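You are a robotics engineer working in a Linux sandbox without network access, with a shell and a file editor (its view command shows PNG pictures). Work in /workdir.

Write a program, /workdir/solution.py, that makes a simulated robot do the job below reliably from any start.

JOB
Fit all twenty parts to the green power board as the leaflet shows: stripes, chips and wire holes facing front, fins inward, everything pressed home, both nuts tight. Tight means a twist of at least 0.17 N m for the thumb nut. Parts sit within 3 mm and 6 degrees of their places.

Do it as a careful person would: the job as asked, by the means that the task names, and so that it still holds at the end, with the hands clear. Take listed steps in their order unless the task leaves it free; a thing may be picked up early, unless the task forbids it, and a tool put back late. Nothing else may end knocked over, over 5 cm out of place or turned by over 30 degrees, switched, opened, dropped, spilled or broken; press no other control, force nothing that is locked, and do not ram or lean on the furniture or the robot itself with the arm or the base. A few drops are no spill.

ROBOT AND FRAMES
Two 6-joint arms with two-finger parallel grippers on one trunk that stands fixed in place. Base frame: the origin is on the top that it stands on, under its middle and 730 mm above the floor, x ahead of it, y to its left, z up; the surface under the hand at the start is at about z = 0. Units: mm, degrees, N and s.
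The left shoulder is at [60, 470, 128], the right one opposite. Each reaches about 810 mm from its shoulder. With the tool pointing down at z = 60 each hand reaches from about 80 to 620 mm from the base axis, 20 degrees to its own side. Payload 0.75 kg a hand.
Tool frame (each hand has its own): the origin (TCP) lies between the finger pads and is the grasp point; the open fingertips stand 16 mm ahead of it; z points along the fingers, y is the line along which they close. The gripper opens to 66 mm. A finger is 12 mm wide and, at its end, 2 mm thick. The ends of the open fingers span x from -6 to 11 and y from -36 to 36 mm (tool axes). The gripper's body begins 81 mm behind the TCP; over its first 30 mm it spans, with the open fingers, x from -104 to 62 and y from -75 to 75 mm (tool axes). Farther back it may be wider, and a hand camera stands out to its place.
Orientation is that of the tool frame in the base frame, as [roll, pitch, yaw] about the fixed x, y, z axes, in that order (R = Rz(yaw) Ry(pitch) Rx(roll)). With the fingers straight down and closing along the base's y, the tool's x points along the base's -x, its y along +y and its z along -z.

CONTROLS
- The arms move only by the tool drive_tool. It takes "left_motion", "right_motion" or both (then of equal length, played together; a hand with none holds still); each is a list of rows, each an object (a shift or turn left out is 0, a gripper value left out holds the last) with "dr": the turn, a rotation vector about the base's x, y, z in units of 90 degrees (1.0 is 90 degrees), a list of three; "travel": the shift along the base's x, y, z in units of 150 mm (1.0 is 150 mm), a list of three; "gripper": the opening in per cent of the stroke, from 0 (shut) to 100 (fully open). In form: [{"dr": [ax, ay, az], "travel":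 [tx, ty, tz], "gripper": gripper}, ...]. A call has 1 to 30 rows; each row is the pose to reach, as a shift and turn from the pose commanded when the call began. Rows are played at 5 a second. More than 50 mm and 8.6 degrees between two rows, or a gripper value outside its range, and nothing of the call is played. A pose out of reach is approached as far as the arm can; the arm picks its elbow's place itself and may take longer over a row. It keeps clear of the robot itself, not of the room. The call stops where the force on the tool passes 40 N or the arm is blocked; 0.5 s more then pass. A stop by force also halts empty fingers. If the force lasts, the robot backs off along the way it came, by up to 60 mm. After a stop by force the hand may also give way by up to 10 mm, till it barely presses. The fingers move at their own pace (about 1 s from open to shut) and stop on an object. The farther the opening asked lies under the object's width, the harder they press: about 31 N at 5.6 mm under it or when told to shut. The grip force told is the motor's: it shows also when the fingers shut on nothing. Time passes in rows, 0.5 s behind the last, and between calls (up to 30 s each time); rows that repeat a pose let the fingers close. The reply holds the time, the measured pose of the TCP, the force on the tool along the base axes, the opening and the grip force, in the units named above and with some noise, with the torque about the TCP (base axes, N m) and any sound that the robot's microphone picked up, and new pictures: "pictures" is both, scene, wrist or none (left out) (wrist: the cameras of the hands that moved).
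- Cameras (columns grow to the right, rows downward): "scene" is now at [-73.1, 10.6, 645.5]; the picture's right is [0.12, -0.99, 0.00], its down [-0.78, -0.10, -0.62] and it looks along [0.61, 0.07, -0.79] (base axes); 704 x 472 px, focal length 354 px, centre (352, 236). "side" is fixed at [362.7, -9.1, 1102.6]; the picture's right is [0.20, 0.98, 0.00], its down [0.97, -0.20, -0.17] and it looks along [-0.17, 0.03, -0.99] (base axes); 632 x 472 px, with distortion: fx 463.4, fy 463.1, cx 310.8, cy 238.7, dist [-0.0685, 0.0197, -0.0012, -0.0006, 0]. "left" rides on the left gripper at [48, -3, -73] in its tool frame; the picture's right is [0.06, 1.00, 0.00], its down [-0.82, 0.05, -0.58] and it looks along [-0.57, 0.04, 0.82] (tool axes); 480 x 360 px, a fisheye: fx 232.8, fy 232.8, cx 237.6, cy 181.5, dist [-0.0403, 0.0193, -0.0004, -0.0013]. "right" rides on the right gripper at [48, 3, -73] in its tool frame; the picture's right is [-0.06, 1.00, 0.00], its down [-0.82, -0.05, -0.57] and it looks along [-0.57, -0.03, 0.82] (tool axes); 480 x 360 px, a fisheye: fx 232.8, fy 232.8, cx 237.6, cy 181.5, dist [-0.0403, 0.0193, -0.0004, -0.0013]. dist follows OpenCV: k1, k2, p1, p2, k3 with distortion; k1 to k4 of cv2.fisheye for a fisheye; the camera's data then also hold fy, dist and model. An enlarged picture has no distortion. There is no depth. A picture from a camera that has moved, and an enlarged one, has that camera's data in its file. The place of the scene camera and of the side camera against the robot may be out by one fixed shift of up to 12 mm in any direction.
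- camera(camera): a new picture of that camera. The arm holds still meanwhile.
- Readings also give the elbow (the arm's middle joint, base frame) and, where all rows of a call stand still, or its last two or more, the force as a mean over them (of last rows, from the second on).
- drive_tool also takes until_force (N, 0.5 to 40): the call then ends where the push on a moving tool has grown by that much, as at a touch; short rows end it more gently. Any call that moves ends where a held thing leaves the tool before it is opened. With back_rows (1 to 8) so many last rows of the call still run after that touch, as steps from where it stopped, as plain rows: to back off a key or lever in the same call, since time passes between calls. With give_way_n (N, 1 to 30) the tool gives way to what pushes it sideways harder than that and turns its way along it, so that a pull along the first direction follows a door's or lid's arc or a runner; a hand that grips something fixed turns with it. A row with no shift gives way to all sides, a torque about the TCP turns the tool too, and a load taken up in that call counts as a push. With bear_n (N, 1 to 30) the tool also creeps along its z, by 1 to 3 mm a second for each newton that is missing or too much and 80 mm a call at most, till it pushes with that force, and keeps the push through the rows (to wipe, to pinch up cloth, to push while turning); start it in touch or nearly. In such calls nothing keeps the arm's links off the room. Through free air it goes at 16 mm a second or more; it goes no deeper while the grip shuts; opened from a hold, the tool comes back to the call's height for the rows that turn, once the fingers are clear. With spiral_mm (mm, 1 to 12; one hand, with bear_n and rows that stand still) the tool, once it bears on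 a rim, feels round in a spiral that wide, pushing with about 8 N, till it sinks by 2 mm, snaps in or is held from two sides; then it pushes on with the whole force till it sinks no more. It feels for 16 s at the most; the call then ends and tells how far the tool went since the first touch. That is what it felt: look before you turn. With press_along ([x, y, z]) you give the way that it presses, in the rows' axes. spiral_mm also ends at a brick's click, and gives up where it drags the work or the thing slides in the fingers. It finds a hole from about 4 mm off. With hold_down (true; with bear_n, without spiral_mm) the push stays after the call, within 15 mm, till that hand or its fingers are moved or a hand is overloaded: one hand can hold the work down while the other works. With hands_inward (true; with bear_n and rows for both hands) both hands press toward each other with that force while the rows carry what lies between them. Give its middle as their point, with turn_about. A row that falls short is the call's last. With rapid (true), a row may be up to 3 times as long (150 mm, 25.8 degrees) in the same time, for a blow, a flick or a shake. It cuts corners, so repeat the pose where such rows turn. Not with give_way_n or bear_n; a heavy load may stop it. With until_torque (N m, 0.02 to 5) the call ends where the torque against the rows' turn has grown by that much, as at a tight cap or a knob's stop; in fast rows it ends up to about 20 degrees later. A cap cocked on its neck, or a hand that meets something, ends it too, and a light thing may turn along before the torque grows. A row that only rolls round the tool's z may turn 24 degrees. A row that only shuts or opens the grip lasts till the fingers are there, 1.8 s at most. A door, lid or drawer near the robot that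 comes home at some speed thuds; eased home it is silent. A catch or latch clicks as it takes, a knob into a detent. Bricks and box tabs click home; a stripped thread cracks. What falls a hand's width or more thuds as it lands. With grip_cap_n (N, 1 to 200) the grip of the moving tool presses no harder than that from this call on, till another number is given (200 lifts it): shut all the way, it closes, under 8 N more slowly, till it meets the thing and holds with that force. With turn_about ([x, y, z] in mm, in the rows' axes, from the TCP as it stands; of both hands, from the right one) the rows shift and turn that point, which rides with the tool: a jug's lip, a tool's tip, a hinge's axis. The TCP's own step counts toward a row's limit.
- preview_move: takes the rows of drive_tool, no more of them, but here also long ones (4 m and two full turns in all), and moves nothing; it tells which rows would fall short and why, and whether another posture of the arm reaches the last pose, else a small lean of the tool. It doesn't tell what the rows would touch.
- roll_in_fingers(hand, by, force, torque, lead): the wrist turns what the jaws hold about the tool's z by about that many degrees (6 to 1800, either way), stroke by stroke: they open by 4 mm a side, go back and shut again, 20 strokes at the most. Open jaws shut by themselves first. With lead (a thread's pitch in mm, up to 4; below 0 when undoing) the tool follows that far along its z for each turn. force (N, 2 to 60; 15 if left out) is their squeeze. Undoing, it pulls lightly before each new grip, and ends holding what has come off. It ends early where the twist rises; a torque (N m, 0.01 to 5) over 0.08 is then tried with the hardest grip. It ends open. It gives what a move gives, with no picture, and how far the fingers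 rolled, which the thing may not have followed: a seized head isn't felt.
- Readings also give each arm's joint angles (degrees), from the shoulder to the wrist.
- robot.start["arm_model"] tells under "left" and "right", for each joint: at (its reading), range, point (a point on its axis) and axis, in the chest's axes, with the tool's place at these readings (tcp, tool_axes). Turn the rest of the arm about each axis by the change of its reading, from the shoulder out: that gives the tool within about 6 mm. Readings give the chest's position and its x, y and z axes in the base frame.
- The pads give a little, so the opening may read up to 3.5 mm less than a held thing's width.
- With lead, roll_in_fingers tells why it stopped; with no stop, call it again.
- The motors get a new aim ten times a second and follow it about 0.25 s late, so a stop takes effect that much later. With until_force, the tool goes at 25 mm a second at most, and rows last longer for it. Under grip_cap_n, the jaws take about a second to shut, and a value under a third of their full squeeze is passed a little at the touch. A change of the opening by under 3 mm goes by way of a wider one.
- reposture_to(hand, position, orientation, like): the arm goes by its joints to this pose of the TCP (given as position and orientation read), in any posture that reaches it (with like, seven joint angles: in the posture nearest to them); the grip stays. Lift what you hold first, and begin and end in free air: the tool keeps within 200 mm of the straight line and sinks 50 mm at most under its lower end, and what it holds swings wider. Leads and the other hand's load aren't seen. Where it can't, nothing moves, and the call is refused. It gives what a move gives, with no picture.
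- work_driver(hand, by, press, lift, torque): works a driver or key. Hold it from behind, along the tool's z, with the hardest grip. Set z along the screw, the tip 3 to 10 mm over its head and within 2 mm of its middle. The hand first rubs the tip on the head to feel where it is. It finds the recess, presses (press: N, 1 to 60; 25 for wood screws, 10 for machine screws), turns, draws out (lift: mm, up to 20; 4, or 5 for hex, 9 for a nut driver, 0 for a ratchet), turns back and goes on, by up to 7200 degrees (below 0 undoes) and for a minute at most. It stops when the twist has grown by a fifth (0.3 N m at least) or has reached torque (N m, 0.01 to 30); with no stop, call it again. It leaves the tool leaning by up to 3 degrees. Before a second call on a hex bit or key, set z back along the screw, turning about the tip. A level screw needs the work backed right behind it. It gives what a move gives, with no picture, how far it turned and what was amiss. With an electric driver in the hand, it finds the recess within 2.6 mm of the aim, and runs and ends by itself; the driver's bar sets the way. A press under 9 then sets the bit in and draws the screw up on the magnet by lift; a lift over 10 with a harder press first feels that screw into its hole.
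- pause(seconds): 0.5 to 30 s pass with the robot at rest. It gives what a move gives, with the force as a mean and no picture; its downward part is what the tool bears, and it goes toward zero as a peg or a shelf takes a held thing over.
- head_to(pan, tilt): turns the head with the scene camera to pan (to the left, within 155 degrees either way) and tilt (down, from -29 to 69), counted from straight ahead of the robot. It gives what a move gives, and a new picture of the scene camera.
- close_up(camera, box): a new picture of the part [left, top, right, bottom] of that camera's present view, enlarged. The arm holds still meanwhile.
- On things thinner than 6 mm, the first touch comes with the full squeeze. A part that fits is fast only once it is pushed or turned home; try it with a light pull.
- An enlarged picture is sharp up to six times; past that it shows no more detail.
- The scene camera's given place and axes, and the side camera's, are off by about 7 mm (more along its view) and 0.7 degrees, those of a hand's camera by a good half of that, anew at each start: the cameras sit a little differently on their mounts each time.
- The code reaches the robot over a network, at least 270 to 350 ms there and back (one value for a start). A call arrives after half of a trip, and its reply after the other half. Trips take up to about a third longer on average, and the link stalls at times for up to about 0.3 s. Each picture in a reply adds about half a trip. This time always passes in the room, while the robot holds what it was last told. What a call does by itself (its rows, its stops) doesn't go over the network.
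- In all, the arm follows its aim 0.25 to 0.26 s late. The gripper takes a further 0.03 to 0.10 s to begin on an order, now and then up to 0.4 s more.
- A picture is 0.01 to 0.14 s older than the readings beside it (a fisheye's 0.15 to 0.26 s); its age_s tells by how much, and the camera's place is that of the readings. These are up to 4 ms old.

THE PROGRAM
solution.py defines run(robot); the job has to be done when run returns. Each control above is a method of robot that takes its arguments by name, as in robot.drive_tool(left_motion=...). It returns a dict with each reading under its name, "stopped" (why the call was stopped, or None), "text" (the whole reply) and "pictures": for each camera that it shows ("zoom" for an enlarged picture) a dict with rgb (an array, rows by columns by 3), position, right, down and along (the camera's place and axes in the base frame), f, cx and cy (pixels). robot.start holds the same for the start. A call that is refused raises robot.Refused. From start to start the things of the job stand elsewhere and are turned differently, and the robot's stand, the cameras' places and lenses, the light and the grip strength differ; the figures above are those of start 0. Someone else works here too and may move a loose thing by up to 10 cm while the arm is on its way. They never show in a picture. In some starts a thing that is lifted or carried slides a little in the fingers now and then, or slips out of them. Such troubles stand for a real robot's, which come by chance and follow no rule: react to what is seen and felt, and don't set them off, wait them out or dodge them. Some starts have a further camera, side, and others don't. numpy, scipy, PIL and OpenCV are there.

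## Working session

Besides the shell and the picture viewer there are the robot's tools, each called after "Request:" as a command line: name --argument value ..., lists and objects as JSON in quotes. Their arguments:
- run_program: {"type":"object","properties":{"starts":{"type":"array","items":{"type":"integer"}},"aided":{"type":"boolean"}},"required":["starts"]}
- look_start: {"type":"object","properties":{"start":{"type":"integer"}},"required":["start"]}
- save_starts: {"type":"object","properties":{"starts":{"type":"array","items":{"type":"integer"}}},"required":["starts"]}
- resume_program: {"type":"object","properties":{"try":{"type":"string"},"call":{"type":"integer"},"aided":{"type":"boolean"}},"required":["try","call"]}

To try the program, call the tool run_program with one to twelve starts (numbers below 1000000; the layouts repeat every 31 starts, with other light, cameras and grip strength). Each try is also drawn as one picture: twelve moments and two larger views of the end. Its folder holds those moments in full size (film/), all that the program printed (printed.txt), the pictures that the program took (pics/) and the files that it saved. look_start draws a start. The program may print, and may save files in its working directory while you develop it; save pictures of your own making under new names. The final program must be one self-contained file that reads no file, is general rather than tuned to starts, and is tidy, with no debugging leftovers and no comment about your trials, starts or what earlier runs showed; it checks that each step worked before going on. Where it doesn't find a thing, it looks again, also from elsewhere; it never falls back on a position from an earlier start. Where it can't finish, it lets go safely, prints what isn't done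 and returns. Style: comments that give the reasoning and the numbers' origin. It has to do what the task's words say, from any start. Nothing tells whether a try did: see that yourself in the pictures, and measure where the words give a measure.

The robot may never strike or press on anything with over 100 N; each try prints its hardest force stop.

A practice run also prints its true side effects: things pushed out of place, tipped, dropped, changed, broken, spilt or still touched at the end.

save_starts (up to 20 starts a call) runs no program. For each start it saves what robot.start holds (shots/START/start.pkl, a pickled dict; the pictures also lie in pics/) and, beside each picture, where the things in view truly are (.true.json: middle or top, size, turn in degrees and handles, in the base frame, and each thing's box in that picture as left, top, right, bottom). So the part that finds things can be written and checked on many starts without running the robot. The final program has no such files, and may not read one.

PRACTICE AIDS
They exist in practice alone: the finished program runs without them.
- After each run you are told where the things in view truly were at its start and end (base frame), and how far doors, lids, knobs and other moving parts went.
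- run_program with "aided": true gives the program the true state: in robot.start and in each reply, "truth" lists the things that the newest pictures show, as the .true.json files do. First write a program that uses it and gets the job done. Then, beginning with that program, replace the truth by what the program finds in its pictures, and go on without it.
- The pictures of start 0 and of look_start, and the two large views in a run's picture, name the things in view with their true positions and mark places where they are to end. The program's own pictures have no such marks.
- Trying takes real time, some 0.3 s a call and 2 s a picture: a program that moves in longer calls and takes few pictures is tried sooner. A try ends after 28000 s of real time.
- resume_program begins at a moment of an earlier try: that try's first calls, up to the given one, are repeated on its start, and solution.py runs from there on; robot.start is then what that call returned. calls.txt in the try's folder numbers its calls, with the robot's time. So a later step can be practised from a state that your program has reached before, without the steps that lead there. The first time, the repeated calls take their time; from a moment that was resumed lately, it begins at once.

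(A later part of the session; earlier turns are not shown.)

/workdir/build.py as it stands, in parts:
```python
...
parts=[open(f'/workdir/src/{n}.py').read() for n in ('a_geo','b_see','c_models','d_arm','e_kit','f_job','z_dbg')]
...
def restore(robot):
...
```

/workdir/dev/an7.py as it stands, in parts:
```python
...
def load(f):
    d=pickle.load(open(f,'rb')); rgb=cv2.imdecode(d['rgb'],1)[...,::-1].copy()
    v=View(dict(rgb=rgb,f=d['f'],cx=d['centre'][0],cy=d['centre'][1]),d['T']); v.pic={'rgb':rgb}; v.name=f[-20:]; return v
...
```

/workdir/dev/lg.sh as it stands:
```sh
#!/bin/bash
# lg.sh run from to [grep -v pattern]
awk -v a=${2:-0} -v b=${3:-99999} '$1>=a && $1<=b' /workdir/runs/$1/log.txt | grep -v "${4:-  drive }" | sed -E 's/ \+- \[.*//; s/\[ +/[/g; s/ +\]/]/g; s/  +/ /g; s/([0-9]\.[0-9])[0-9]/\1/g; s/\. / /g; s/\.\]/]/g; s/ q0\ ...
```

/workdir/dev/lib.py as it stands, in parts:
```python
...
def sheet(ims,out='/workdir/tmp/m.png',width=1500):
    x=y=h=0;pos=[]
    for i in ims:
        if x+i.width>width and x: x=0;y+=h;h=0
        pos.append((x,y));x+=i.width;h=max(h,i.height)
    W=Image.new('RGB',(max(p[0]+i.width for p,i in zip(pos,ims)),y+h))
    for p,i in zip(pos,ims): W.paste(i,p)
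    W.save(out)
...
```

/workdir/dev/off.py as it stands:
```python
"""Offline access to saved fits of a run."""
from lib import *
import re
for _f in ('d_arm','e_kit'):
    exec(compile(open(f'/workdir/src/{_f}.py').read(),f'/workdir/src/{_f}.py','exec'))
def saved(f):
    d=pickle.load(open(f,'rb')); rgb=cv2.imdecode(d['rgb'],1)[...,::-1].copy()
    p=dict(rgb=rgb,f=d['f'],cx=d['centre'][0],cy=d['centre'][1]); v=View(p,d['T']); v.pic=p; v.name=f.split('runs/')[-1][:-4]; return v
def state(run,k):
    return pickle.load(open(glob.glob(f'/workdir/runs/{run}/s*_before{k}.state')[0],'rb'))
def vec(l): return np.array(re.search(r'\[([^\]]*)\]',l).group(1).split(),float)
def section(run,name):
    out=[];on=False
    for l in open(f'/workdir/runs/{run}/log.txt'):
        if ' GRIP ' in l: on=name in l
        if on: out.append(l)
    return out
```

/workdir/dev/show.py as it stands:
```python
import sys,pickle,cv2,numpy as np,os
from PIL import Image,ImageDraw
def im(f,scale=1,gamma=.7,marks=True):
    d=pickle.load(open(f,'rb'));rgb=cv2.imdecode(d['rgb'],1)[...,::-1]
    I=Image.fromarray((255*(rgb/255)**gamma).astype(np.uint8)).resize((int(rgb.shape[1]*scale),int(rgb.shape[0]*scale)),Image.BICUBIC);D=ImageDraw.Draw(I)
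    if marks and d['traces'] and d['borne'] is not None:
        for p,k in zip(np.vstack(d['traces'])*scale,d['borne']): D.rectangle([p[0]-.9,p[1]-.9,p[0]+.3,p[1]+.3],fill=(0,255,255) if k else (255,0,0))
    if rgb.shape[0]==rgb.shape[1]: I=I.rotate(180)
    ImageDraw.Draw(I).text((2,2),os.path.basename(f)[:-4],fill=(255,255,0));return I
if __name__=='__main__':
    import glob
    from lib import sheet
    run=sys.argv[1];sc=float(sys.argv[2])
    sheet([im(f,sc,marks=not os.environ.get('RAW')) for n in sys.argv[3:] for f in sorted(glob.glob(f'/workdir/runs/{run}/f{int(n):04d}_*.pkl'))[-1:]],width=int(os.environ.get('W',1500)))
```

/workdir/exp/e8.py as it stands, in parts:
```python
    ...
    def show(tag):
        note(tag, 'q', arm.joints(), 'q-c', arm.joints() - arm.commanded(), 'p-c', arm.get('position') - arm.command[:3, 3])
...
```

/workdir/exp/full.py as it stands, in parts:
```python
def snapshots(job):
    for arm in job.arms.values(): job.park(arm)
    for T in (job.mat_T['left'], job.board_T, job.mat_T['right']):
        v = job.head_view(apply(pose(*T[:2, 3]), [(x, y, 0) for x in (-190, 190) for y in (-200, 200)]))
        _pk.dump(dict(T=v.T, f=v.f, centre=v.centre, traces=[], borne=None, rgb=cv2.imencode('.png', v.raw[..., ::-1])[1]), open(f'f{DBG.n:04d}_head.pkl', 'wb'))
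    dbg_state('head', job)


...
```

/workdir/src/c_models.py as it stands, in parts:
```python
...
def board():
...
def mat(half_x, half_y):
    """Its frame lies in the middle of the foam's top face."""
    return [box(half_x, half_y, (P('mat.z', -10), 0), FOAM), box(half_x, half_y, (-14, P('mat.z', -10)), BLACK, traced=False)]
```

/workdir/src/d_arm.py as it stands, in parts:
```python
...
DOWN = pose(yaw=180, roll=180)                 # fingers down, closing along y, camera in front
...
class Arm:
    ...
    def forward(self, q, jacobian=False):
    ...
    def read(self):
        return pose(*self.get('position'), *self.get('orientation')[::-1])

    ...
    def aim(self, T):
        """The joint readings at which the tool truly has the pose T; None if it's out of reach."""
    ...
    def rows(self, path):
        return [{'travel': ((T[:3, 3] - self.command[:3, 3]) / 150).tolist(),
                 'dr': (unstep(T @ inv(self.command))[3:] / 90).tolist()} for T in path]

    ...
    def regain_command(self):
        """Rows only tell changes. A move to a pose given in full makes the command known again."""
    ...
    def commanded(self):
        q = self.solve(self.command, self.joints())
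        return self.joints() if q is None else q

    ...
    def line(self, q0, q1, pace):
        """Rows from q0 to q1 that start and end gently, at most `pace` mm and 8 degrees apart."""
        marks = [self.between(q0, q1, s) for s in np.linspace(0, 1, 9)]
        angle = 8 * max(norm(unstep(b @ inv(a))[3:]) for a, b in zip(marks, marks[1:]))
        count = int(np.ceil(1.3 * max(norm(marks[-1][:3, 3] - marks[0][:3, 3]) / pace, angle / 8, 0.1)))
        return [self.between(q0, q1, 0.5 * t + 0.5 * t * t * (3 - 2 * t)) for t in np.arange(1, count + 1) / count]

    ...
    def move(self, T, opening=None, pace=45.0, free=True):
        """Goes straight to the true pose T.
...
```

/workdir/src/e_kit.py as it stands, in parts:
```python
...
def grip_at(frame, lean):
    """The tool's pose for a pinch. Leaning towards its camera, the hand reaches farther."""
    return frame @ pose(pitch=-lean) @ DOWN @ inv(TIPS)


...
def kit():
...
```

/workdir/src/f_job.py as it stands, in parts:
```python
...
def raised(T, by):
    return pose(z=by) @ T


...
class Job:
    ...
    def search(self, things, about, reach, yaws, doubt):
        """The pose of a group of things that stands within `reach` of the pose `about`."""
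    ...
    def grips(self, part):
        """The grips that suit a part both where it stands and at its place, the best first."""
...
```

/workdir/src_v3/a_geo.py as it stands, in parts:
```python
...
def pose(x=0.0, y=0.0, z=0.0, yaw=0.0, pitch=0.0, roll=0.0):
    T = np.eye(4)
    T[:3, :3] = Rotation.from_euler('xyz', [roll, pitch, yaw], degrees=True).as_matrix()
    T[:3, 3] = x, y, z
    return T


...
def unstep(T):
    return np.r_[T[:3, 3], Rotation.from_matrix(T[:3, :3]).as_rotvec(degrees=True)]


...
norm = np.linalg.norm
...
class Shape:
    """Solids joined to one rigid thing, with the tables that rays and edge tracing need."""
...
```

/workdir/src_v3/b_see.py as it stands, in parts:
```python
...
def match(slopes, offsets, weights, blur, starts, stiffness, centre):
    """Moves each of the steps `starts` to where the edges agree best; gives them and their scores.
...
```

```bash
cd /workdir; cut -c1-330 runs/031_start31/out.txt | head -30;  wc -l runs/031_start31/out.txt
```

```text
[201.42 405.68  14.     0.     0.    12.5 ]
0.0 (270, 0, 12.0, 102) [ 25. -30. 156.  -3.  52. -56.] ['ok', [('left hand would fall short', "row 1 (row 1: the arm would meet the robot's body; short by 9.0 mm and 8.0 degrees; no clear posture reaches the last pose from here; it does with the tool turned by [-4.0, 30.0, 1.0] degrees about the base axes)")], [('left hand woul
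0.8 (270, 8, 11.2, 108) [ 15. -34. 160.   6.  49. -72.] ['ok', [('left hand would fall short', "row 1 (row 1: the arm would meet the robot's body; short by 14.0 mm and 12.0 degrees; no clear posture reaches the last pose from here)")], [('left hand would fall short', "row 1 (row 1: the arm would meet the robot's body; short by 3
0.8 (270, -8, 11.3, 95) [ 33. -24. 153. -10.  56. -45.] ['ok', [('left hand would fall short', "row 1 (row 1: the arm would meet the robot's body; short by 5.0 mm and 4.0 degrees; no clear posture reaches the last pose from here; it does with the tool turned by [-4.0, 29.0, 5.0] degrees about the base axes)")], [('left hand woul
1.0 (90, 0, 12.0, 103) [ 23. -31. 158.  -3.  52. 122.] ['ok', [('left hand would fall short', "row 1 (row 1: the arm would meet the robot's body; short by 17.0 mm and 18.0 degrees; no clear posture reaches the last pose from here)")], [('left hand would fall short', "row 1 (row 1: the arm would meet the robot's body; short by 38
1.5 (270, 15, 10.6, 113) [  5. -36. 163.  16.  49. -88.] ['ok', [('left hand would fall short', "row 1 (row 1: the arm would meet the robot's body; short by 19.0 mm and 15.0 degrees; no clear posture reaches the last pose from here)")], [('left hand would fall short', "row 1 (row 1: the arm would meet the robot's body; short by 
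1.5 (270, -15, 10.5, 89) [ 39. -19. 150. -14.  60. -37.] ['ok', 'ok', [('left hand would fall short', "row 1 (row 1: the arm would meet the robot's body; short by 14.0 mm and 10.0 degrees; no clear posture reaches the last pose from here)")], [('left hand would fall short', "row 1 (row 1: the arm would meet the robot's body; sho
1.5 (240, 0, 5.2, 102) [ 25. -30. 157.  -3.  52. -86.] ['ok', [('left hand would fall short', "row 1 (row 1: the arm would meet the robot's body; short by 13.0 mm and 15.0 degrees; no clear posture reaches the last pose from here; it does with the tool turned by [12.0, 28.0, 1.0] degrees about the base axes)")], [('left hand wou
1.8 (90, -8, 11.3, 109) [ 13. -35. 161.   6.  49. 106.] ['ok', [('left hand would fall short', "row 1 (row 1: the arm would meet the robot's body; short by 22.0 mm and 23.0 degrees; no clear posture reaches the last pose from here)")], [('left hand would fall short', "row 1 (row 1: the arm would meet the robot's body; short by 4
1.9 (90, 8, 11.2, 97) [ 32. -26. 155. -10.  55. 134.] ['ok', [('left hand would fall short', "row 1 (row 1: the arm would meet the robot's body; short by 13.0 mm and 14.0 degrees; no clear posture reaches the last pose from here; it does with the tool turned by [-4.0, 29.0, 5.0] degrees about the base axes)")], [('left hand woul
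1.9 (60, 0, 10.1, 103) [ 23. -31. 158.  -3.  52.  91.] ['ok', [('left hand would fall short', "row 1 (row 1: the arm would meet the robot's body; short by 14.0 mm and 11.0 degrees; no clear posture reaches the last pose from here; it does with the tool turned by [12.0, 28.0, 1.0] degrees about the base axes)")], [('left hand wou
2.2 (270, -22, 8.9, 84) [ 43. -14. 147. -17.  64. -31.] ['ok', 'ok', [('left hand would fall short', "row 1 (row 1: the arm would meet the robot's body; short by 10.0 mm and 8.0 degrees; no clear posture reaches the last pose from here; it does with the tool turned by [-3.0, 27.0, 12.0] degrees about the base axes)")], [('left h
2.4 (90, -15, 10.7, 115) [  3. -36. 164.  16.  49.  90.] ['ok', [('left hand would fall short', "row 1 (row 1: the arm would meet the robot's body; short by 28.0 mm and 28.0 degrees; no clear posture reaches the last pose from here)")], [('left hand would fall short', "row 1 (row 1: the arm would meet the robot's body; short by 
2.5 (270, 22, 10.0, 119) [  -6.  -36.  165.   25.   50. -105.] ['ok', [('left hand would fall short', "row 1 (row 1: the arm would meet the robot's body; short by 23.0 mm and 17.0 degrees; no clear posture reaches the last pose from here)")], [('left hand would fall short', "row 1 (row 1: the arm would meet the robot's body; sho
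2.6 (240, 8, 9.9, 105) [  14.  -30.  158.    7.   52. -103.] ['ok', [('left hand would fall short', "row 1 (row 1: the arm would meet the robot's body; short by 19.0 mm and 21.0 degrees; no clear posture reaches the last pose from here)")], [('left hand would fall short', "row 1 (row 1: the arm would meet the robot's body; short
2.6 (60, -8, 10.5, 106) [ 12. -30. 158.   7.  52.  74.] ['ok', [('left hand would fall short', "row 1 (row 1: the arm would meet the robot's body; short by 19.0 mm and 15.0 degrees; no clear posture reaches the last pose from here)")], [('left hand would fall short', "row 1 (row 1: the arm would meet the robot's body; short by 3
2.7 (90, 15, 10.6, 91) [ 37. -21. 153. -14.  59. 142.] ['ok', [('left hand would fall short', "row 1 (row 1: the arm would meet the robot's body; short by 11.0 mm and 13.0 degrees; no clear posture reaches the last pose from here; it does with the tool turned by [-4.0, 29.0, 8.0] degrees about the base axes)")], [('left hand wou
2.9 (90, -22, 10.1, 120) [ -8. -36. 166.  25.  50.  73.] ['ok', [('left hand would fall short', "row 1 (row 1: the arm would meet the robot's body; short by 34.0 mm and 33.0 degrees; no clear posture reaches the last pose from here)")], [('left hand would fall short', "row 1 (row 1: the arm would meet the robot's body; short by 
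3.0 (300, 0, 5.2, 102) [ 25. -29. 156.  -3.  52. -27.] ['ok', 'ok', [('left hand would fall short', "row 1 (row 1: the arm would meet the robot's body; short by 5.0 mm and 2.0 degrees; no clear posture reaches the last pose from here; it does with the tool turned by [2.0, 15.0, 1.0] degrees about the base axes)")], [('left hand 
3.2 (60, -15, 8.3, 109) [  3. -28. 158.  15.  54.  60.] ['ok', [('left hand would fall short', "row 1 (row 1: the arm would meet the robot's body; short by 23.0 mm and 18.0 degrees; no clear posture reaches the last pose from here)")], [('left hand would fall short', "row 1 (row 1: the arm would meet the robot's body; short by 3
3.2 (60, 8, 4.8, 99) [ 34. -29. 157. -12.  54. 108.] ['ok', [('left hand would fall short', "row 1 (row 1: the arm would meet the robot's body; short by 11.0 mm and 9.0 degrees; no clear posture reaches the last pose from here; it does with the tool turned by [11.0, 27.0, 5.0] degrees about the base axes)")], [('left hand would 
3.4 (90, 22, 10.0, 86) [ 42. -15. 150. -17.  63. 148.] ['ok', [('left hand would fall short', "row 1 (row 1: the arm would meet the robot's body; short by 9.0 mm and 10.0 degrees; no clear posture reaches the last pose from here; it does with the tool turned by [-3.0, 27.0, 12.0] degrees about the base axes)")], [('left hand wou
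3.5 (90, -30, 9.0, 126) [-20. -32. 168.  34.  54.  55.] ['ok', [('left hand would fall short', "row 1 (row 1: the arm would meet the robot's body; short by 40.0 mm and 37.0 degrees; no clear posture reaches the last pose from here)")], [('left hand would fall short', "row 1 (row 1: the arm would meet the robot's body; short by 5
3.6 (240, 15, 9.9, 108) [   5.  -28.  158.   15.   54. -118.] ['ok', [('left hand would fall short', "row 1 (row 1: the arm would meet the robot's body; short by 23.0 mm and 26.0 degrees; no clear posture reaches the last pose from here)")], [('left hand would fall short', "row 1 (row 1: the arm would meet the robot's body; shor
3.7 (270, 30, 9.3, 125) [ -18.  -33.  167.   34.   54. -123.] ['ok', [('left hand would fall short', "row 1 (row 1: the arm would meet the robot's body; short by 27.0 mm and 19.0 degrees; no clear posture reaches the last pose from here)")], [('left hand would fall short', "row 1 (row 1: the arm would meet the robot's body; shor
3.8 (60, -22, 6.4, 111) [ -6. -25. 158.  21.  57.  48.] ['ok', [('left hand would fall short', "row 1 (row 1: the arm would meet the robot's body; short by 27.0 mm and 20.0 degrees; no clear posture reaches the last pose from here)")], [('left hand would fall short', "row 1 (row 1: the arm would meet the robot's body; short by 4
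3.8 (300, 8, 9.9, 109) [ 19. -37. 161.   2.  47. -35.] ['ok', 'ok', [('left hand would fall short', "row 1 (row 1: the arm would meet the robot's body; short by 13.0 mm and 5.0 degrees; no clear posture reaches the last pose from here)")], [('left hand would fall short', "row 1 (row 1: the arm would meet the robot's body; short 
4.5 (60, -30, 5.6, 114) [-14. -19. 157.  26.  60.  37.] ['ok', [('left hand would fall short', "row 1 (row 1: the arm would meet the robot's body; short by 31.0 mm and 23.0 degrees; no clear posture reaches the last pose from here)")], [('left hand would fall short', "row 1 (row 1: the arm would meet the robot's body; short by 4
4.5 (300, 15, 10.6, 116) [ 13. -42. 166.   9.  44. -46.] ['ok', [('left hand would fall short', "row 1 (row 1: the arm would meet the robot's body; short by 6.0 mm and 3.0 degrees; no clear posture reaches the last pose from here)")], [('left hand would fall short', "row 1 (row 1: the arm would meet the robot's body; short by 20
4.5 (240, 22, 7.9, 110) [  -4.  -25.  158.   21.   56. -130.] ['ok', [('left hand would fall short', "row 1 (row 1: the arm would meet the robot's body; short by 27.0 mm and 28.0 degrees; no clear posture reaches the last pose from here)")], [('left hand would fall short', "row 1 (row 1: the arm would meet the robot's body; shor
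44 runs/031_start31/out.txt
```

```bash
cd /workdir; python - <<'E'
import re
for l in open('runs/031_start31/out.txt').readlines()[1:-1]:
    m=re.match(r'([\d.]+) (\(.*?\)) (\[.*?\]) (.*)',l)
    if not m: continue
    res=eval(m.group(4)); o=[]
    for r in res:
        o.append(r if isinstance(r,str) else re.search(r'short by ([\d.]+)',r[0][1]).group(1))
    if o[1]=='ok' or o[2]=='ok' or float(o[1])<6: print(m.group(1),m.group(2),m.group(3),o)
E
grep -h "GRIP striped capacitor 4\|GRIP relay" runs/02[58]_start*/log.txt | cut -d' ' -f3- | sort | uniq -c | head -40
```

```text
0.8 (270, -8, 11.3, 95) [ 33. -24. 153. -10.  56. -45.] ['ok', '5.0', '18.0', '28.0', '31.0']
1.5 (270, -15, 10.5, 89) [ 39. -19. 150. -14.  60. -37.] ['ok', 'ok', '14.0', '23.0', '26.0']
2.2 (270, -22, 8.9, 84) [ 43. -14. 147. -17.  64. -31.] ['ok', 'ok', '10.0', '18.0', '20.0']
3.0 (300, 0, 5.2, 102) [ 25. -29. 156.  -3.  52. -27.] ['ok', 'ok', '5.0', '12.0', '16.0']
3.8 (300, 8, 9.9, 109) [ 19. -37. 161.   2.  47. -35.] ['ok', 'ok', '13.0', '22.0', '25.0']
12.1 (330, 22, 3.1, 121) [ 31. -52. 171. -11.  39.  15.] ['ok', 'ok', '9.0', '23.0', '27.0']
12.2 (300, -8, 0.8, 94) [ 28. -22. 151.  -6.  58. -22.] ['ok', 'ok', 'ok', 'ok', '5.0']
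      1 GRIP relay (0, 0, 8.0, 57)
      2 GRIP relay (0, 0, 8.0, 60)
      2 GRIP relay (0, 0, 8.0, 73)
      1 GRIP relay (0, 0, 8.0, 82)
      1 GRIP relay (0, 0, 8.0, 84)
      1 GRIP relay (0, 0, 8.0, 85)
      1 GRIP relay (180, 0, 8.0, 75)
      1 GRIP relay (90, -8, 7.3, 75)
      1 GRIP relay (90, 0, 8.0, 60)
      1 GRIP striped capacitor 4 (270, -8, 11.3, 100)
      1 GRIP striped capacitor 4 (270, 0, 12.0, 102)
      1 GRIP striped capacitor 4 (270, 0, 12.0, 109)
      1 GRIP striped capacitor 4 (270, 0, 12.0, 110)
      1 GRIP striped capacitor 4 (270, 0, 12.0, 111)
      1 GRIP striped capacitor 4 (30, -22, 6.6, 108)
      1 GRIP striped capacitor 4 (30, -22, 6.6, 109)
      1 GRIP striped capacitor 4 (30, -22, 6.6, 99)
      1 GRIP striped capacitor 4 (60, -15, 8.3, 115)
      1 GRIP striped capacitor 4 (60, -15, 8.3, 119)
```

View /workdir/start0/pics/000_side.png

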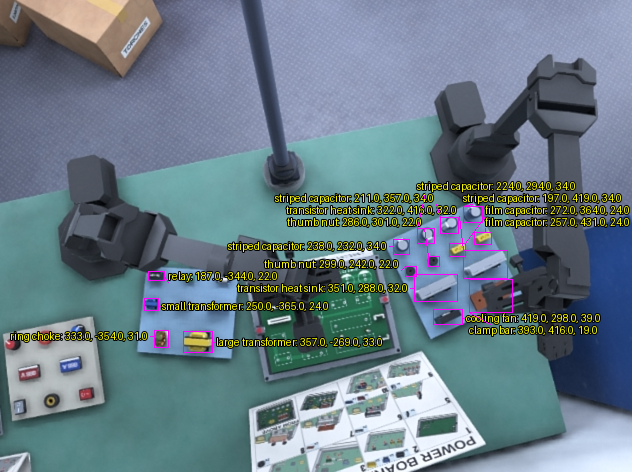

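```bash
cd /workdir; python - <<'E'
import pickle,glob,numpy as np
for d in sorted(glob.glob('runs/028_start*')):
    s=pickle.load(open(glob.glob(d+'/s*_before0.state')[0],'rb'))
    o=[]
    for k,sh in ((0,(60,-470)),(17,(60,470))):
        T=s['parts'][k][0]; v=T[:2,3]-sh
        o.append('%.0f head %.0f yaw %.0f'%(np.hypot(*v),np.degrees(np.arctan2(v[1],v[0])),np.degrees(np.arctan2(T[1,0],T[0,0]))))
    B=s['rest']['board_T']; print(d[-2:],o,B[:2,3].round(),round(np.degrees(np.arctan2(B[1,0],B[0,0]))), [ (m[:2,3].round()) for m in s['rest']['mat_T'].values()])
E
cat > exp/nogrip.py <<'E'
import re
def run(robot):
    job = restore(robot)
    out = open('out.txt', 'w')
    for arm in job.arms.values():
        arm.regain_command()
    part = job.parts[0]; arm = job.arms[part.side]
    print(unstep(part.T), file=out)
    arm.move(pose(250, -400, 160) @ DOWN)
    for z, turn, lean in itertools.product((8, 15), (0, 90, 180, 270), (0, 15, 30, 45, -15, -30, -45)):
        T = part.T @ grip_at(pose(0, 0, z, turn), lean)
        res = []
        for h in (105, 50, 0, -6):
            q = arm.aim(pose(0, 0, h) @ T)
            if q is None: res.append('None'); continue
            r = robot.preview_move(right_motion=arm.rows([arm.forward(q)]))
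            res.append(([re.search(r'short by ([\d.]+)', v).group(1) for k, v in r.items() if 'fall short' in k] or ['ok'])[0])
        if res[1] == 'ok' or res[2] == 'ok': print(z, turn, lean, arm.aim(T) is not None and arm.aim(T).round(), res, file=out)
E
python build.py exp/nogrip.py $(ls runs/028_start33/s*_before1.state)
```

```text
31 ['172 head 41 yaw -15', '155 head -24 yaw 12'] [364.   6.] 0 [array([318., 333.]), array([ 287., -300.])]
32 ['305 head 26 yaw 10', '171 head 16 yaw 0'] [369.  72.] -1 [array([322., 421.]), array([ 398., -245.])]
33 ['153 head 43 yaw -10', '165 head -1 yaw -5'] [312.  29.] 0 [array([314., 363.]), array([ 263., -300.])]
34 ['279 head 31 yaw -11', '186 head 18 yaw 0'] [360.  74.] 0 [array([335., 432.]), array([ 390., -260.])]
35 ['232 head 28 yaw 3', '155 head -0 yaw -4'] [317.  27.] 1 [array([306., 368.]), array([ 339., -277.])]
36 ['279 head 24 yaw -5', '169 head 5 yaw -6'] [359.  60.] 0 [array([316., 379.]), array([ 399., -283.])]
37 ['202 head 28 yaw -18', '153 head -9 yaw 1'] [317.  20.] 0 [array([311., 352.]), array([ 338., -322.])]
38 ['187 head 32 yaw -4', '152 head -3 yaw -2'] [307.  22.] 0 [array([306., 363.]), array([ 302., -295.])]
39 ['243 head 11 yaw 14', '172 head -9 yaw 6'] [359.  28.] 0 [array([338., 359.]), array([ 354., -325.])]
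40 ['196 head 50 yaw -37', '144 head -16 yaw 6'] [365.  29.] 0 [array([306., 346.]), array([ 298., -302.])]
41 ['189 head 53 yaw -9', '250 head 10 yaw -4'] [376.  72.] 0 [array([397., 412.]), array([ 263., -250.])]
42 ['155 head 46 yaw -25', '153 head 1 yaw -0'] [321.  27.] 0 [array([311., 378.]), array([ 272., -317.])]
```

Request:
run_program --starts '[33]'

```text
start 33: the program ran to its end; ended at 88 s after 227 calls; force stops 0; side effects: none; picture: runs/032_start33/film.png
truly, at the start (base frame, mm): transistor heat sink middle [342.0, 416.0, 32.0], turned -95.0 degrees; transistor heat sink middle [330.0, 286.0, 32.0], turned -95.0 degrees; cooling fan middle [399.0, 274.0, 39.0], turned -5.0 degrees; clamp bar middle [409.0, 395.0, 19.0], turned -95.0 degrees; film capacitor middle [284.0, 451.0, 24.0], turned -95.0 degrees; film capacitor middle [278.0, 382.0, 24.0], turned -95.0 degrees; large transformer middle [332.0, -285.0, 33.0], turned -100.0 degrees; small transformer middle [233.0, -390.0, 24.0], turned -100.0 degrees; ring choke middle [316.0, -372.0, 31.0], turned -10.0 degrees; relay middle [169.0, -375.0, 22.0], turned -100.0 degrees; thumb nut middle [272.0, 318.0, 22.0], turned -95.0 degrees; thumb nut middle [267.0, 258.0, 22.0], turned -95.0 degrees; striped capacitor middle [223.0, 457.0, 34.0], turned -95.0 degrees; striped capacitor middle [218.0, 393.0, 34.0], turned -5.0 degrees; striped capacitor middle [212.0, 330.0, 34.0], turned 85.0 degrees; striped capacitor middle [206.0, 267.0, 34.0], turned -95.0 degrees
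truly, at the end (base frame, mm): transistor heat sink middle [342.0, 416.0, 32.0], turned -95.0 degrees; transistor heat sink middle [330.0, 286.0, 32.0], turned -95.0 degrees; cooling fan middle [399.0, 274.0, 39.0], turned -5.0 degrees; clamp bar middle [409.0, 395.0, 19.0], turned -95.0 degrees; film capacitor middle [284.0, 451.0, 24.0], turned -95.0 degrees; film capacitor middle [278.0, 382.0, 24.0], turned -95.0 degrees; large transformer middle [332.0, -285.0, 33.0], turned -100.0 degrees; small transformer middle [233.0, -390.0, 24.0], turned -100.0 degrees; ring choke middle [316.0, -372.0, 31.0], turned -10.0 degrees; relay middle [169.0, -375.0, 22.0], turned -100.0 degrees; thumb nut middle [272.0, 318.0, 22.0], turned -95.0 degrees; thumb nut middle [267.0, 258.0, 22.0], turned -95.0 degrees; striped capacitor middle [223.0, 457.0, 34.0], turned -95.0 degrees; striped capacitor middle [218.0, 393.0, 34.0], turned -5.0 degrees; striped capacitor middle [212.0, 330.0, 34.0], turned 85.0 degrees; striped capacitor middle [206.0, 267.0, 34.0], turned -95.0 degrees
```

```bash
cd /workdir; cut -c1-200 runs/032_start33/out.txt | head -40
```

```text
[ 172.09 -365.6    14.      0.      0.    -10.17]
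8 0 -45 [ 15.   6. 138.  20.  78.  11.] ['ok', '3.0', 'ok', 'ok']
8 90 0 [ 42. -29. 157.   1.  52. -40.] ['ok', 'ok', '17.0', '21.0']
8 90 15 [ 26. -38. 164.  18.  46. -67.] ['ok', 'ok', '32.0', '35.0']
8 90 -15 [ 52. -17. 149.  -7.  61. -27.] ['ok', 'ok', 'ok', 'ok']
8 90 -30 [ 57.  -4. 142. -10.  71. -19.] ['ok', 'ok', 'ok', 'ok']
8 90 -45 [ 60.   8. 135. -12.  80. -15.] ['ok', 'ok', 'ok', 'ok']
8 270 0 [ 41. -30. 157.   1.  52. 138.] ['ok', 'ok', '58.0', '63.0']
8 270 15 [ 51. -18. 150.  -7.  61. 153.] ['ok', 'ok', '54.0', '58.0']
8 270 30 [ 57.  -5. 143. -10.  71. 160.] ['ok', 'ok', '48.0', '52.0']
8 270 45 [ 60.   7. 136. -12.  80. 165.] ['ok', 'ok', '31.0', '41.0']
15 0 -30 [ 20.  -8. 144.  17.  70.  18.] ['ok', 'ok', '4.0', '5.0']
15 0 -45 [ 15.   5. 138.  20.  79.  12.] ['ok', 'ok', '4.0', 'ok']
15 90 0 [ 42. -30. 156.   1.  54. -40.] ['ok', 'ok', '14.0', '17.0']
15 90 15 [ 26. -40. 163.  17.  48. -67.] ['ok', 'ok', '27.0', '31.0']
15 90 30 [  -1.  -42.  169.   39.   53. -106.] ['ok', 'ok', '35.0', '39.0']
15 90 -15 [ 52. -18. 148.  -6.  63. -27.] ['ok', 'ok', 'ok', 'ok']
15 90 -30 [ 57.  -5. 141. -10.  72. -20.] ['ok', 'ok', 'ok', 'ok']
15 90 -45 [ 60.   7. 135. -12.  82. -16.] ['ok', 'ok', 'ok', 'ok']
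15 270 0 [ 41. -31. 156.   1.  54. 138.] ['ok', 'ok', '54.0', '58.0']
15 270 15 [ 51. -19. 149.  -7.  63. 153.] ['ok', 'ok', '50.0', '53.0']
15 270 30 [ 57.  -7. 142. -10.  72. 160.] ['ok', 'ok', '43.0', '48.0']
15 270 45 [ 60.   6. 136. -12.  82. 164.] ['ok', 'ok', '30.0', '30.0']
15 270 -15 [ 24. -40. 163.  17.  49. 111.] ['ok', 'ok', '58.0', '62.0']
```

```bash
cd /workdir; cat dev/lib.py | head -30; W=170 dev/lg.sh 028_start33 22 64 "xxxx" | head; awk '$1>=24 && $1<=62' runs/028_start33/calls.txt | awk '{print $4}' | sort | uniq -c
```

```text
import json, os, sys, pickle, glob
import numpy as np
from PIL import Image, ImageDraw
PF='/workdir/dev/params.json'
PV=json.load(open(PF)) if os.path.exists(PF) else {}
USED={}
def P(n,d):
    USED[n]=d
    return PV.get(n,d)
for _f in ('a_geo','b_see','c_models'):
    exec(compile(open(f'/workdir/src/{_f}.py').read(),f'/workdir/src/{_f}.py','exec'))
np.set_printoptions(precision=2,suppress=True,linewidth=160)
def saveP(): json.dump({k:round(float(v),3) for k,v in PV.items()},open(PF,'w'),indent=0,sort_keys=True)
def pic(path):
    path=path.replace('.png','')
    c=json.load(open(path+'.json')); c['rgb']=np.array(Image.open(path+'.png').convert('RGB'))
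    return c
def view(path,T=None):
    c=pic(path); v=View(c,camera_pose(c) if T is None else T); v.name=os.path.basename(path); v.pic=c; return v
def overlay(v,things,others=[],scale=2,gamma=0.7,crop=False,rot=False):
    t=Trace(v,things,others,spacing=3,most=5000)
    im=Image.fromarray((255*(v.pic['rgb']/255)**gamma).astype(np.uint8)).resize(tuple(int(x) for x in v.size*scale),Image.BICUBIC)
    d=ImageDraw.Draw(im)
    if len(t.points):
        o,w=t.measure(5); ok=(w*(np.abs(o)<1.2)).max(1)>0.25
        for p,k in zip(t.pixels*scale,ok): d.rectangle([p[0]-.9,p[1]-.9,p[0]+.4,p[1]+.4],fill=(0,255,255) if k else (255,0,0))
        if crop:
            a=t.pixels.min(0)*scale-25;b=t.pixels.max(0)*scale+25; im=im.crop((*a.astype(int),*b.astype(int)))
    if rot: im=im.rotate(180)
    ImageDraw.Draw(im).text((2,2),v.name,fill=(255,255,0))
23 28s drive r 17 [231.9, -31.5, 186.0] F [-2.3, -8.2, -4.0] o 66.0 0.0 
23 28s moved [-0.5 -0.9 4 0.1 -0.2 0.2] sag [-0.0 0.7 0.5 -0.0 -0.1 -0.0] far
24 28s fit bearings q.8 518 [0.7 0.8 -0.7 1.0 1.2 0.2] [-6.5 -4.4 -0.7 1.0 1.2 3.2]
25 32s drive r 11 [211.3, -307.5, 173.6] F [4.4, 5.3, 1.1] o 66.0 0.0 
25 32s moved [-2.4 -1.0 9.2 0.6 -0.5 0.0] sag [-0.1 0.7 0.4 -0 -0.1 -0.1] far
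26 32s fit bearings q.8 655 [4.7 0.3 11.0 -0.1 -0.0 0.6] [4.7 0.3 11.0 -0.1 -0.0 0.6]
61 32s TROUBLE relay no grip reaches it
63 48s drive l 2 [349.5, 500.3, 280.1] F [5.2, 1.2, 4.3] o 40.0 0.0 
63 48s moved [-0.5 0.3 0.1 0 0.2 -0.2] sag [-0.0 0.6 0.2 -0.1 -0.0 -0.0] 
64 51s drive r 10 [338.9, -502.3, 288.1] F [-5.5, 1.8, -5.2] o 40.0 0.1 
      1 camera
      2 close_up
      1 drive_tool
     35 preview_move
```

```bash
cd /workdir/dev; cat >> off.py <<'E'
def note(*a): pass
def dbg_fit(*a,**k): pass
exec(compile(open('/workdir/src/f_job.py').read(),'/workdir/src/f_job.py','exec'))
def job_from(d):
    job=Job.__new__(Job); job.link=None; job.parts=kit(); job.board=Shape(board())
    job.mats={'left':Shape(mat(125,122.5)),'right':Shape(mat(100,110))}
    job.__dict__.update(d['rest']); job.arms={}
    for p,st in zip(job.parts,d['parts']): p.T,p.state=st[:2]
    for side,v in d['arms'].items():
        a=job.arms[side]=Arm.__new__(Arm); a.__dict__.update(v); a.held=None
    return job
E
python - <<'E'
from off import *
job=job_from(state('028_start33',1))
p=job.parts[0]; p.state='loose'
print([(t) for c,g,w,t in job.grips(p)])
E
```

```text
[(0, 0, 8.0, 85), (180, 0, 8.0, 85), (0, 8, 7.2, 90), (0, -8, 7.3, 79), (180, -8, 7.3, 90), (0, 15, 6.6, 94), (0, -15, 6.7, 73), (90, 0, 8.0, 84), (180, 8, 7.2, 79), (180, -15, 6.7, 94), (0, -22, 6.1, 68), (90, 8, 7.2, 91), (90, -8, 7.3, 76), (0, 22, 6.0, 98), (270, 0, 8.0, 86), (180, -22, 5.8, 98), (180, 15, 6.6, 73), (90, 15, 6.6, 97), (90, -15, 6.7, 68), (270, -8, 7.3, 93), (270, 8, 7.2, 78), (180, 22, 6.0, 68), (0, 30, 5.3, 102), (90, 22, 6.0, 103), (270, -15, 6.7, 99), (270, 15, 6.6, 70), (270, -22, 6.1, 104), (180, 30, 5.3, 60), (90, 30, 5.3, 108), (270, 22, 6.0, 62), (270, -30, 5.5, 110), (180, -30, 4.0, 102), (270, 30, 5.3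, 50), (90, -22, 2.1, 60), (0, -30, 0.3, 60)]
```

```bash
cd /workdir; cat > exp/nogrip.py <<'E'
import re
def run(robot):
    job = restore(robot)
    out = open('out.txt', 'w')
    for arm in job.arms.values():
        arm.regain_command()
    part = job.parts[0]; arm = job.arms[part.side]
    arm.move(pose(*(job.mat_T['right'][:3, 3] + (-40, 0, 160))) @ DOWN)
    for z, turn, lean in itertools.product((8, 15), (90,), (-15, -22, -30)):
        T = part.T @ grip_at(pose(0, 0, z, turn), lean)
        outward = np.r_[T[:2, 3] - arm.points[0, :2], 0]
        for m in (0, 5):
            joints = [arm.aim(pose(*(shift - m * outward / norm(outward))) @ T) for shift in ((0, 0, 105), (0, 0, 50), (0, 0, -6))]
            path = arm.line(arm.commanded(), joints[0], 45)[::4] + [arm.forward(q) for q in joints]
            r = robot.preview_move(right_motion=arm.rows(path))
            print(z, turn, lean, m, len(path), [v for k, v in r.items() if 'fall short' in k], file=out)
E
python build.py exp/nogrip.py $(ls runs/028_start33/s*_before1.state)
```

```text
(no output)
```

Request:
run_program --starts '[33]'

```text
start 33: the program ran to its end; ended at 10 s after 15 calls; force stops 0; side effects: none; picture: runs/033_start33/film.png
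truly, at the start (base frame, mm): transistor heat sink middle [342.0, 416.0, 32.0], turned -95.0 degrees; transistor heat sink middle [330.0, 286.0, 32.0], turned -95.0 degrees; cooling fan middle [399.0, 274.0, 39.0], turned -5.0 degrees; clamp bar middle [409.0, 395.0, 19.0], turned -95.0 degrees; film capacitor middle [284.0, 451.0, 24.0], turned -95.0 degrees; film capacitor middle [278.0, 382.0, 24.0], turned -95.0 degrees; large transformer middle [332.0, -285.0, 33.0], turned -100.0 degrees; small transformer middle [233.0, -390.0, 24.0], turned -100.0 degrees; ring choke middle [316.0, -372.0, 31.0], turned -10.0 degrees; relay middle [169.0, -375.0, 22.0], turned -100.0 degrees; thumb nut middle [272.0, 318.0, 22.0], turned -95.0 degrees; thumb nut middle [267.0, 258.0, 22.0], turned -95.0 degrees; striped capacitor middle [223.0, 457.0, 34.0], turned -95.0 degrees; striped capacitor middle [218.0, 393.0, 34.0], turned -5.0 degrees; striped capacitor middle [212.0, 330.0, 34.0], turned 85.0 degrees; striped capacitor middle [206.0, 267.0, 34.0], turned -95.0 degrees
truly, at the end (base frame, mm): transistor heat sink middle [342.0, 416.0, 32.0], turned -95.0 degrees; transistor heat sink middle [330.0, 286.0, 32.0], turned -95.0 degrees; cooling fan middle [399.0, 274.0, 39.0], turned -5.0 degrees; clamp bar middle [409.0, 395.0, 19.0], turned -95.0 degrees; film capacitor middle [284.0, 451.0, 24.0], turned -95.0 degrees; film capacitor middle [278.0, 382.0, 24.0], turned -95.0 degrees; large transformer middle [332.0, -285.0, 33.0], turned -100.0 degrees; small transformer middle [233.0, -390.0, 24.0], turned -100.0 degrees; ring choke middle [316.0, -372.0, 31.0], turned -10.0 degrees; relay middle [169.0, -375.0, 22.0], turned -100.0 degrees; thumb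 nut middle [272.0, 318.0, 22.0], turned -95.0 degrees; thumb nut middle [267.0, 258.0, 22.0], turned -95.0 degrees; striped capacitor middle [223.0, 457.0, 34.0], turned -95.0 degrees; striped capacitor middle [218.0, 393.0, 34.0], turned -5.0 degrees; striped capacitor middle [212.0, 330.0, 34.0], turned 85.0 degrees; striped capacitor middle [206.0, 267.0, 34.0], turned -95.0 degrees
```

```bash
cd /workdir; cut -c1-250 runs/033_start33/out.txt | head -40
```

```text
8 90 -15 0 7 []
8 90 -15 5 7 ["row 7 (row 7: the arm would meet the robot's body; short by 6.0 mm and 0.0 degrees; no clear posture reaches the last pose from here; it does with the tool turned by [-15.0, 2.0, 0.0] degrees about the base axes)"]
8 90 -22 0 7 []
8 90 -22 5 7 []
8 90 -30 0 7 []
8 90 -30 5 7 []
15 90 -15 0 7 []
15 90 -15 5 7 []
15 90 -22 0 7 []
15 90 -22 5 7 []
15 90 -30 0 7 []
15 90 -30 5 7 []
```

```bash
cd /workdir; W=150 dev/lg.sh 028_start41 233 260 "xxxx"; tail -8 runs/028_start41/printed.txt; cd dev; python - <<'E'
from off import *
job=job_from(state('028_start41',6))
p=job.parts[6]; a=job.arms['right']
for c,g,w,t in job.grips(p)[:4]:
    print(t,[a.aim(raised(T,h)@g).round() for T in (p.T,job.board_T@p.place) for h in (0,100)])
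print(a.limits.T, a.rest, a.points, a.axes, a.rest_tool)
E
```

```text
233 352s fit part q.6 236 [-0.6 -0.0 -1.5 0.1 -7.7 0.1] 
233 352s hold [-1.5 0.0 -4.8 -0.9 -15.9 -0.0]
234 354s drive r 3 [271.4, 25.3, 50.9] F [-4.9, -15.8, -2.3] o 9.0 30.0 
234 354s moved [-0.3 1.0 -0.9 0.2 -0.0 0.1] sag [-0.0 1.0 1 0.1 -0.4 0.0] 
235 354s fit bearings q.9 610 [0.0 -0.3 -1.8 0.2 0.2 -0.2] [0.0 -0.3 -1.8 0.2 0.2 -0.2]
236 354s fit part q.6 235 [0.0 -0.0 0.0 0.0 0.0 -0.0] 
236 354s hold [-1.5 0 -4.8 -0.9 -15.8 -0.0]
237 357s drive r 2 [271.0, 26.1, 44.0] F [3.6, 9.2, 1.7] o 9.0 29.4 
237 357s moved [1.2 1.5 -1.6 0.1 0.0 0.1] sag [-0.0 1.0 0.9 0.1 -0.4 0.0] 
238 358s drive r 2 [272.5, 25.1, 47.1] F [2.5, 7.6, -0.9] o 9.0 29.9 
238 358s moved [-0.6 0.0 0.9 -0.1 0.3 0.1] sag [0.0 1.1 0.8 0.0 -0.3 0.0] 
239 360s drive r 3 [272.9, 26.3, 47.7] F [-1.6, -5.0, -0.5] o 9.0 29.8 
239 360s moved [-1.3 -0.4 7.4 -0.0 -0.0 0.0] sag [0.0 1.1 0.8 0.0 -0.3 0.0] 
239 360s sink [0.3 0.7 12.6 0.0 -0.0 0.0] [-1.6 -5 -0.5]
240 371s drive r 3 {'bear_n': 15, 'spiral_mm': 5, 'press_along': [0, 0, -1]} [272.7, 24.1, 36.8] F [2.3, 5.5, 2.9] o 9.0 30.4 stopped in row 3 (right 
240 371s SPIRAL [0.2 -0.1 0.9 2.8 -1.5 -0.1]
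241 372s drive r 2 [272.7, 24.1, 36.8] F [1.9, 5.8, 2.7] o 9.0 30.1 
242 374s drive r 1 [275.5, 23.8, 36.9] F [3.1, 5.6, 1.3] o 17.6 0.1 
243 376s drive r 5 [275.6, 24.5, 56.1] F [-1.2, -0.2, -2.8] o 17.9 0.0 
243 376s moved [1.6 0.1 -4.6 0.0 0.4 0.6] sag [0.0 1.1 0.8 0.0 -0.3 0.0] 
244 376s fit bearings q.9 676 [0.3 0.4 0.7 -0.2 -0.1 0.0] [0.3 0.4 0.7 -0.2 -0.1 0.0]
244 376s fit part q.8 73 [-0.0 -0.3 0.3 1.3 -0 -0.3] 
244 376s RESULT fuse q.8 [-0.0 -0.3 0.3 1.3 -0 -0.3]
244 376s GRIP ring choke (90, 8, 9.2, 56)
245 378s repos r 0 {'hand': 'right', 'position': [277.1178597512795, 27.10174598921874, 71.118831601409], 'orientation': [-174.0529090376337, -8.89693
245 378s TROUBLE ring choke out of reach
    arm.move(raised(tool, short + 4), pace=25)
    ~~~~~~~~^^^^^^^^^^^^^^^^^^^^^^^^^^^^^^^^^^
  File "solution.py", line 813, in move
    q0, q1 = self.joints(), self.needed(T)
                            ~~~~~~~~~~~^^^
  File "solution.py", line 784, in needed
    raise Trouble('out of reach')
<run_path>.Trouble: out of reach
(90, 8, 9.2, 56) [array([ 40.,  -4., 134., -10.,  41.,  54.]), array([ 40., -14., 123.,  -8.,  62.,  51.]), array([ 49.,  44.,  56.,   4.,  70., -42.]), array([ 49.,  47.,  32.,   4.,  92., -40.])]
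(90, 15, 8.6, 65) [array([ 44.,  -6., 138., -19.,  36.,  65.]), array([ 44., -17., 127., -14.,  57.,  58.]), array([ 47.,  40.,  65.,   9.,  61., -46.]), array([ 47.,  38.,  50.,   9.,  78., -43.])]
(270, -8, 9.3, 58) [array([  43.,   -5.,  135.,  -10.,   43., -124.]), array([  42.,  -15.,  125.,   -8.,   63., -127.]), array([ 50.,  43.,  58.,   4.,  70., 138.]), array([ 49.,  44.,  38.,   4.,  89., 140.])]
(90, 22, 8.0, 73) [array([ 49.,  -8., 142., -32.,  32.,  80.]), array([ 49., -20., 131., -22.,  54.,  66.]), array([ 46.,  36.,  73.,  17.,  53., -52.]), array([ 45.,  32.,  61.,  15.,  68., -47.])]
[[-175. -104.    2. -175. -105. -175.]
 [ 175.   70.  178.  175.  126.  175.]] [-0.09 -3.87 99.06 -0.14 85.44 -0.26] [[  59.9 -469.9   79.9]
 [  59.9 -469.9  127.9]
 [  99.1 -470.   431.3]
 [ 298.3 -470.3  413.2]
 [ 397.9 -470.4  404.1]
 [ 396.7 -470.7  299.4]] [[ 0.    0.    1.  ]
 [ 0.    1.    0.  ]
 [ 0.    1.    0.  ]
 [ 1.   -0.   -0.09]
 [ 0.    1.   -0.  ]
 [-0.01 -0.   -1.  ]] [[  -1.     -0.     -0.01  395.8 ]
 [  -0.      1.     -0.   -470.9 ]
 [   0.01   -0.     -1.    204.4 ]
 [   0.      0.      0.      1.  ]]
```

```bash
cd /workdir; cp -r src src_v4; cd dev; for s in 36 34 39 35 32; do ls ../runs/028_start$s/f*_head.pkl | sed 's/.*\/f//; s/_head.pkl//' | tr '\n' ' '; echo; done; python - <<'E'
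from off import *
import show
fs=[sorted(glob.glob(f'/workdir/runs/028_start{s}/f*_head.pkl'))[k] for s,k in ((36,8),(34,3),(39,4),(32,5))]
print(saved(fs[0]).size)
sheet([show.im(f,1.0,gamma=0.8) for f in fs],width=1500)
E
```

```text
0020 0021 0022 0218 0219 0220 0238 0239 0240 0738 0739 0740 
0020 0021 0022 0386 0387 0388 0663 0664 0665 
0020 0021 0022 0537 0538 0539 0804 0805 0806 
0020 0021 0022 0566 0567 0568 0865 0866 0867 
0020 0021 0022 0753 0754 0755 0758 0759 0760 
[704 472]
```

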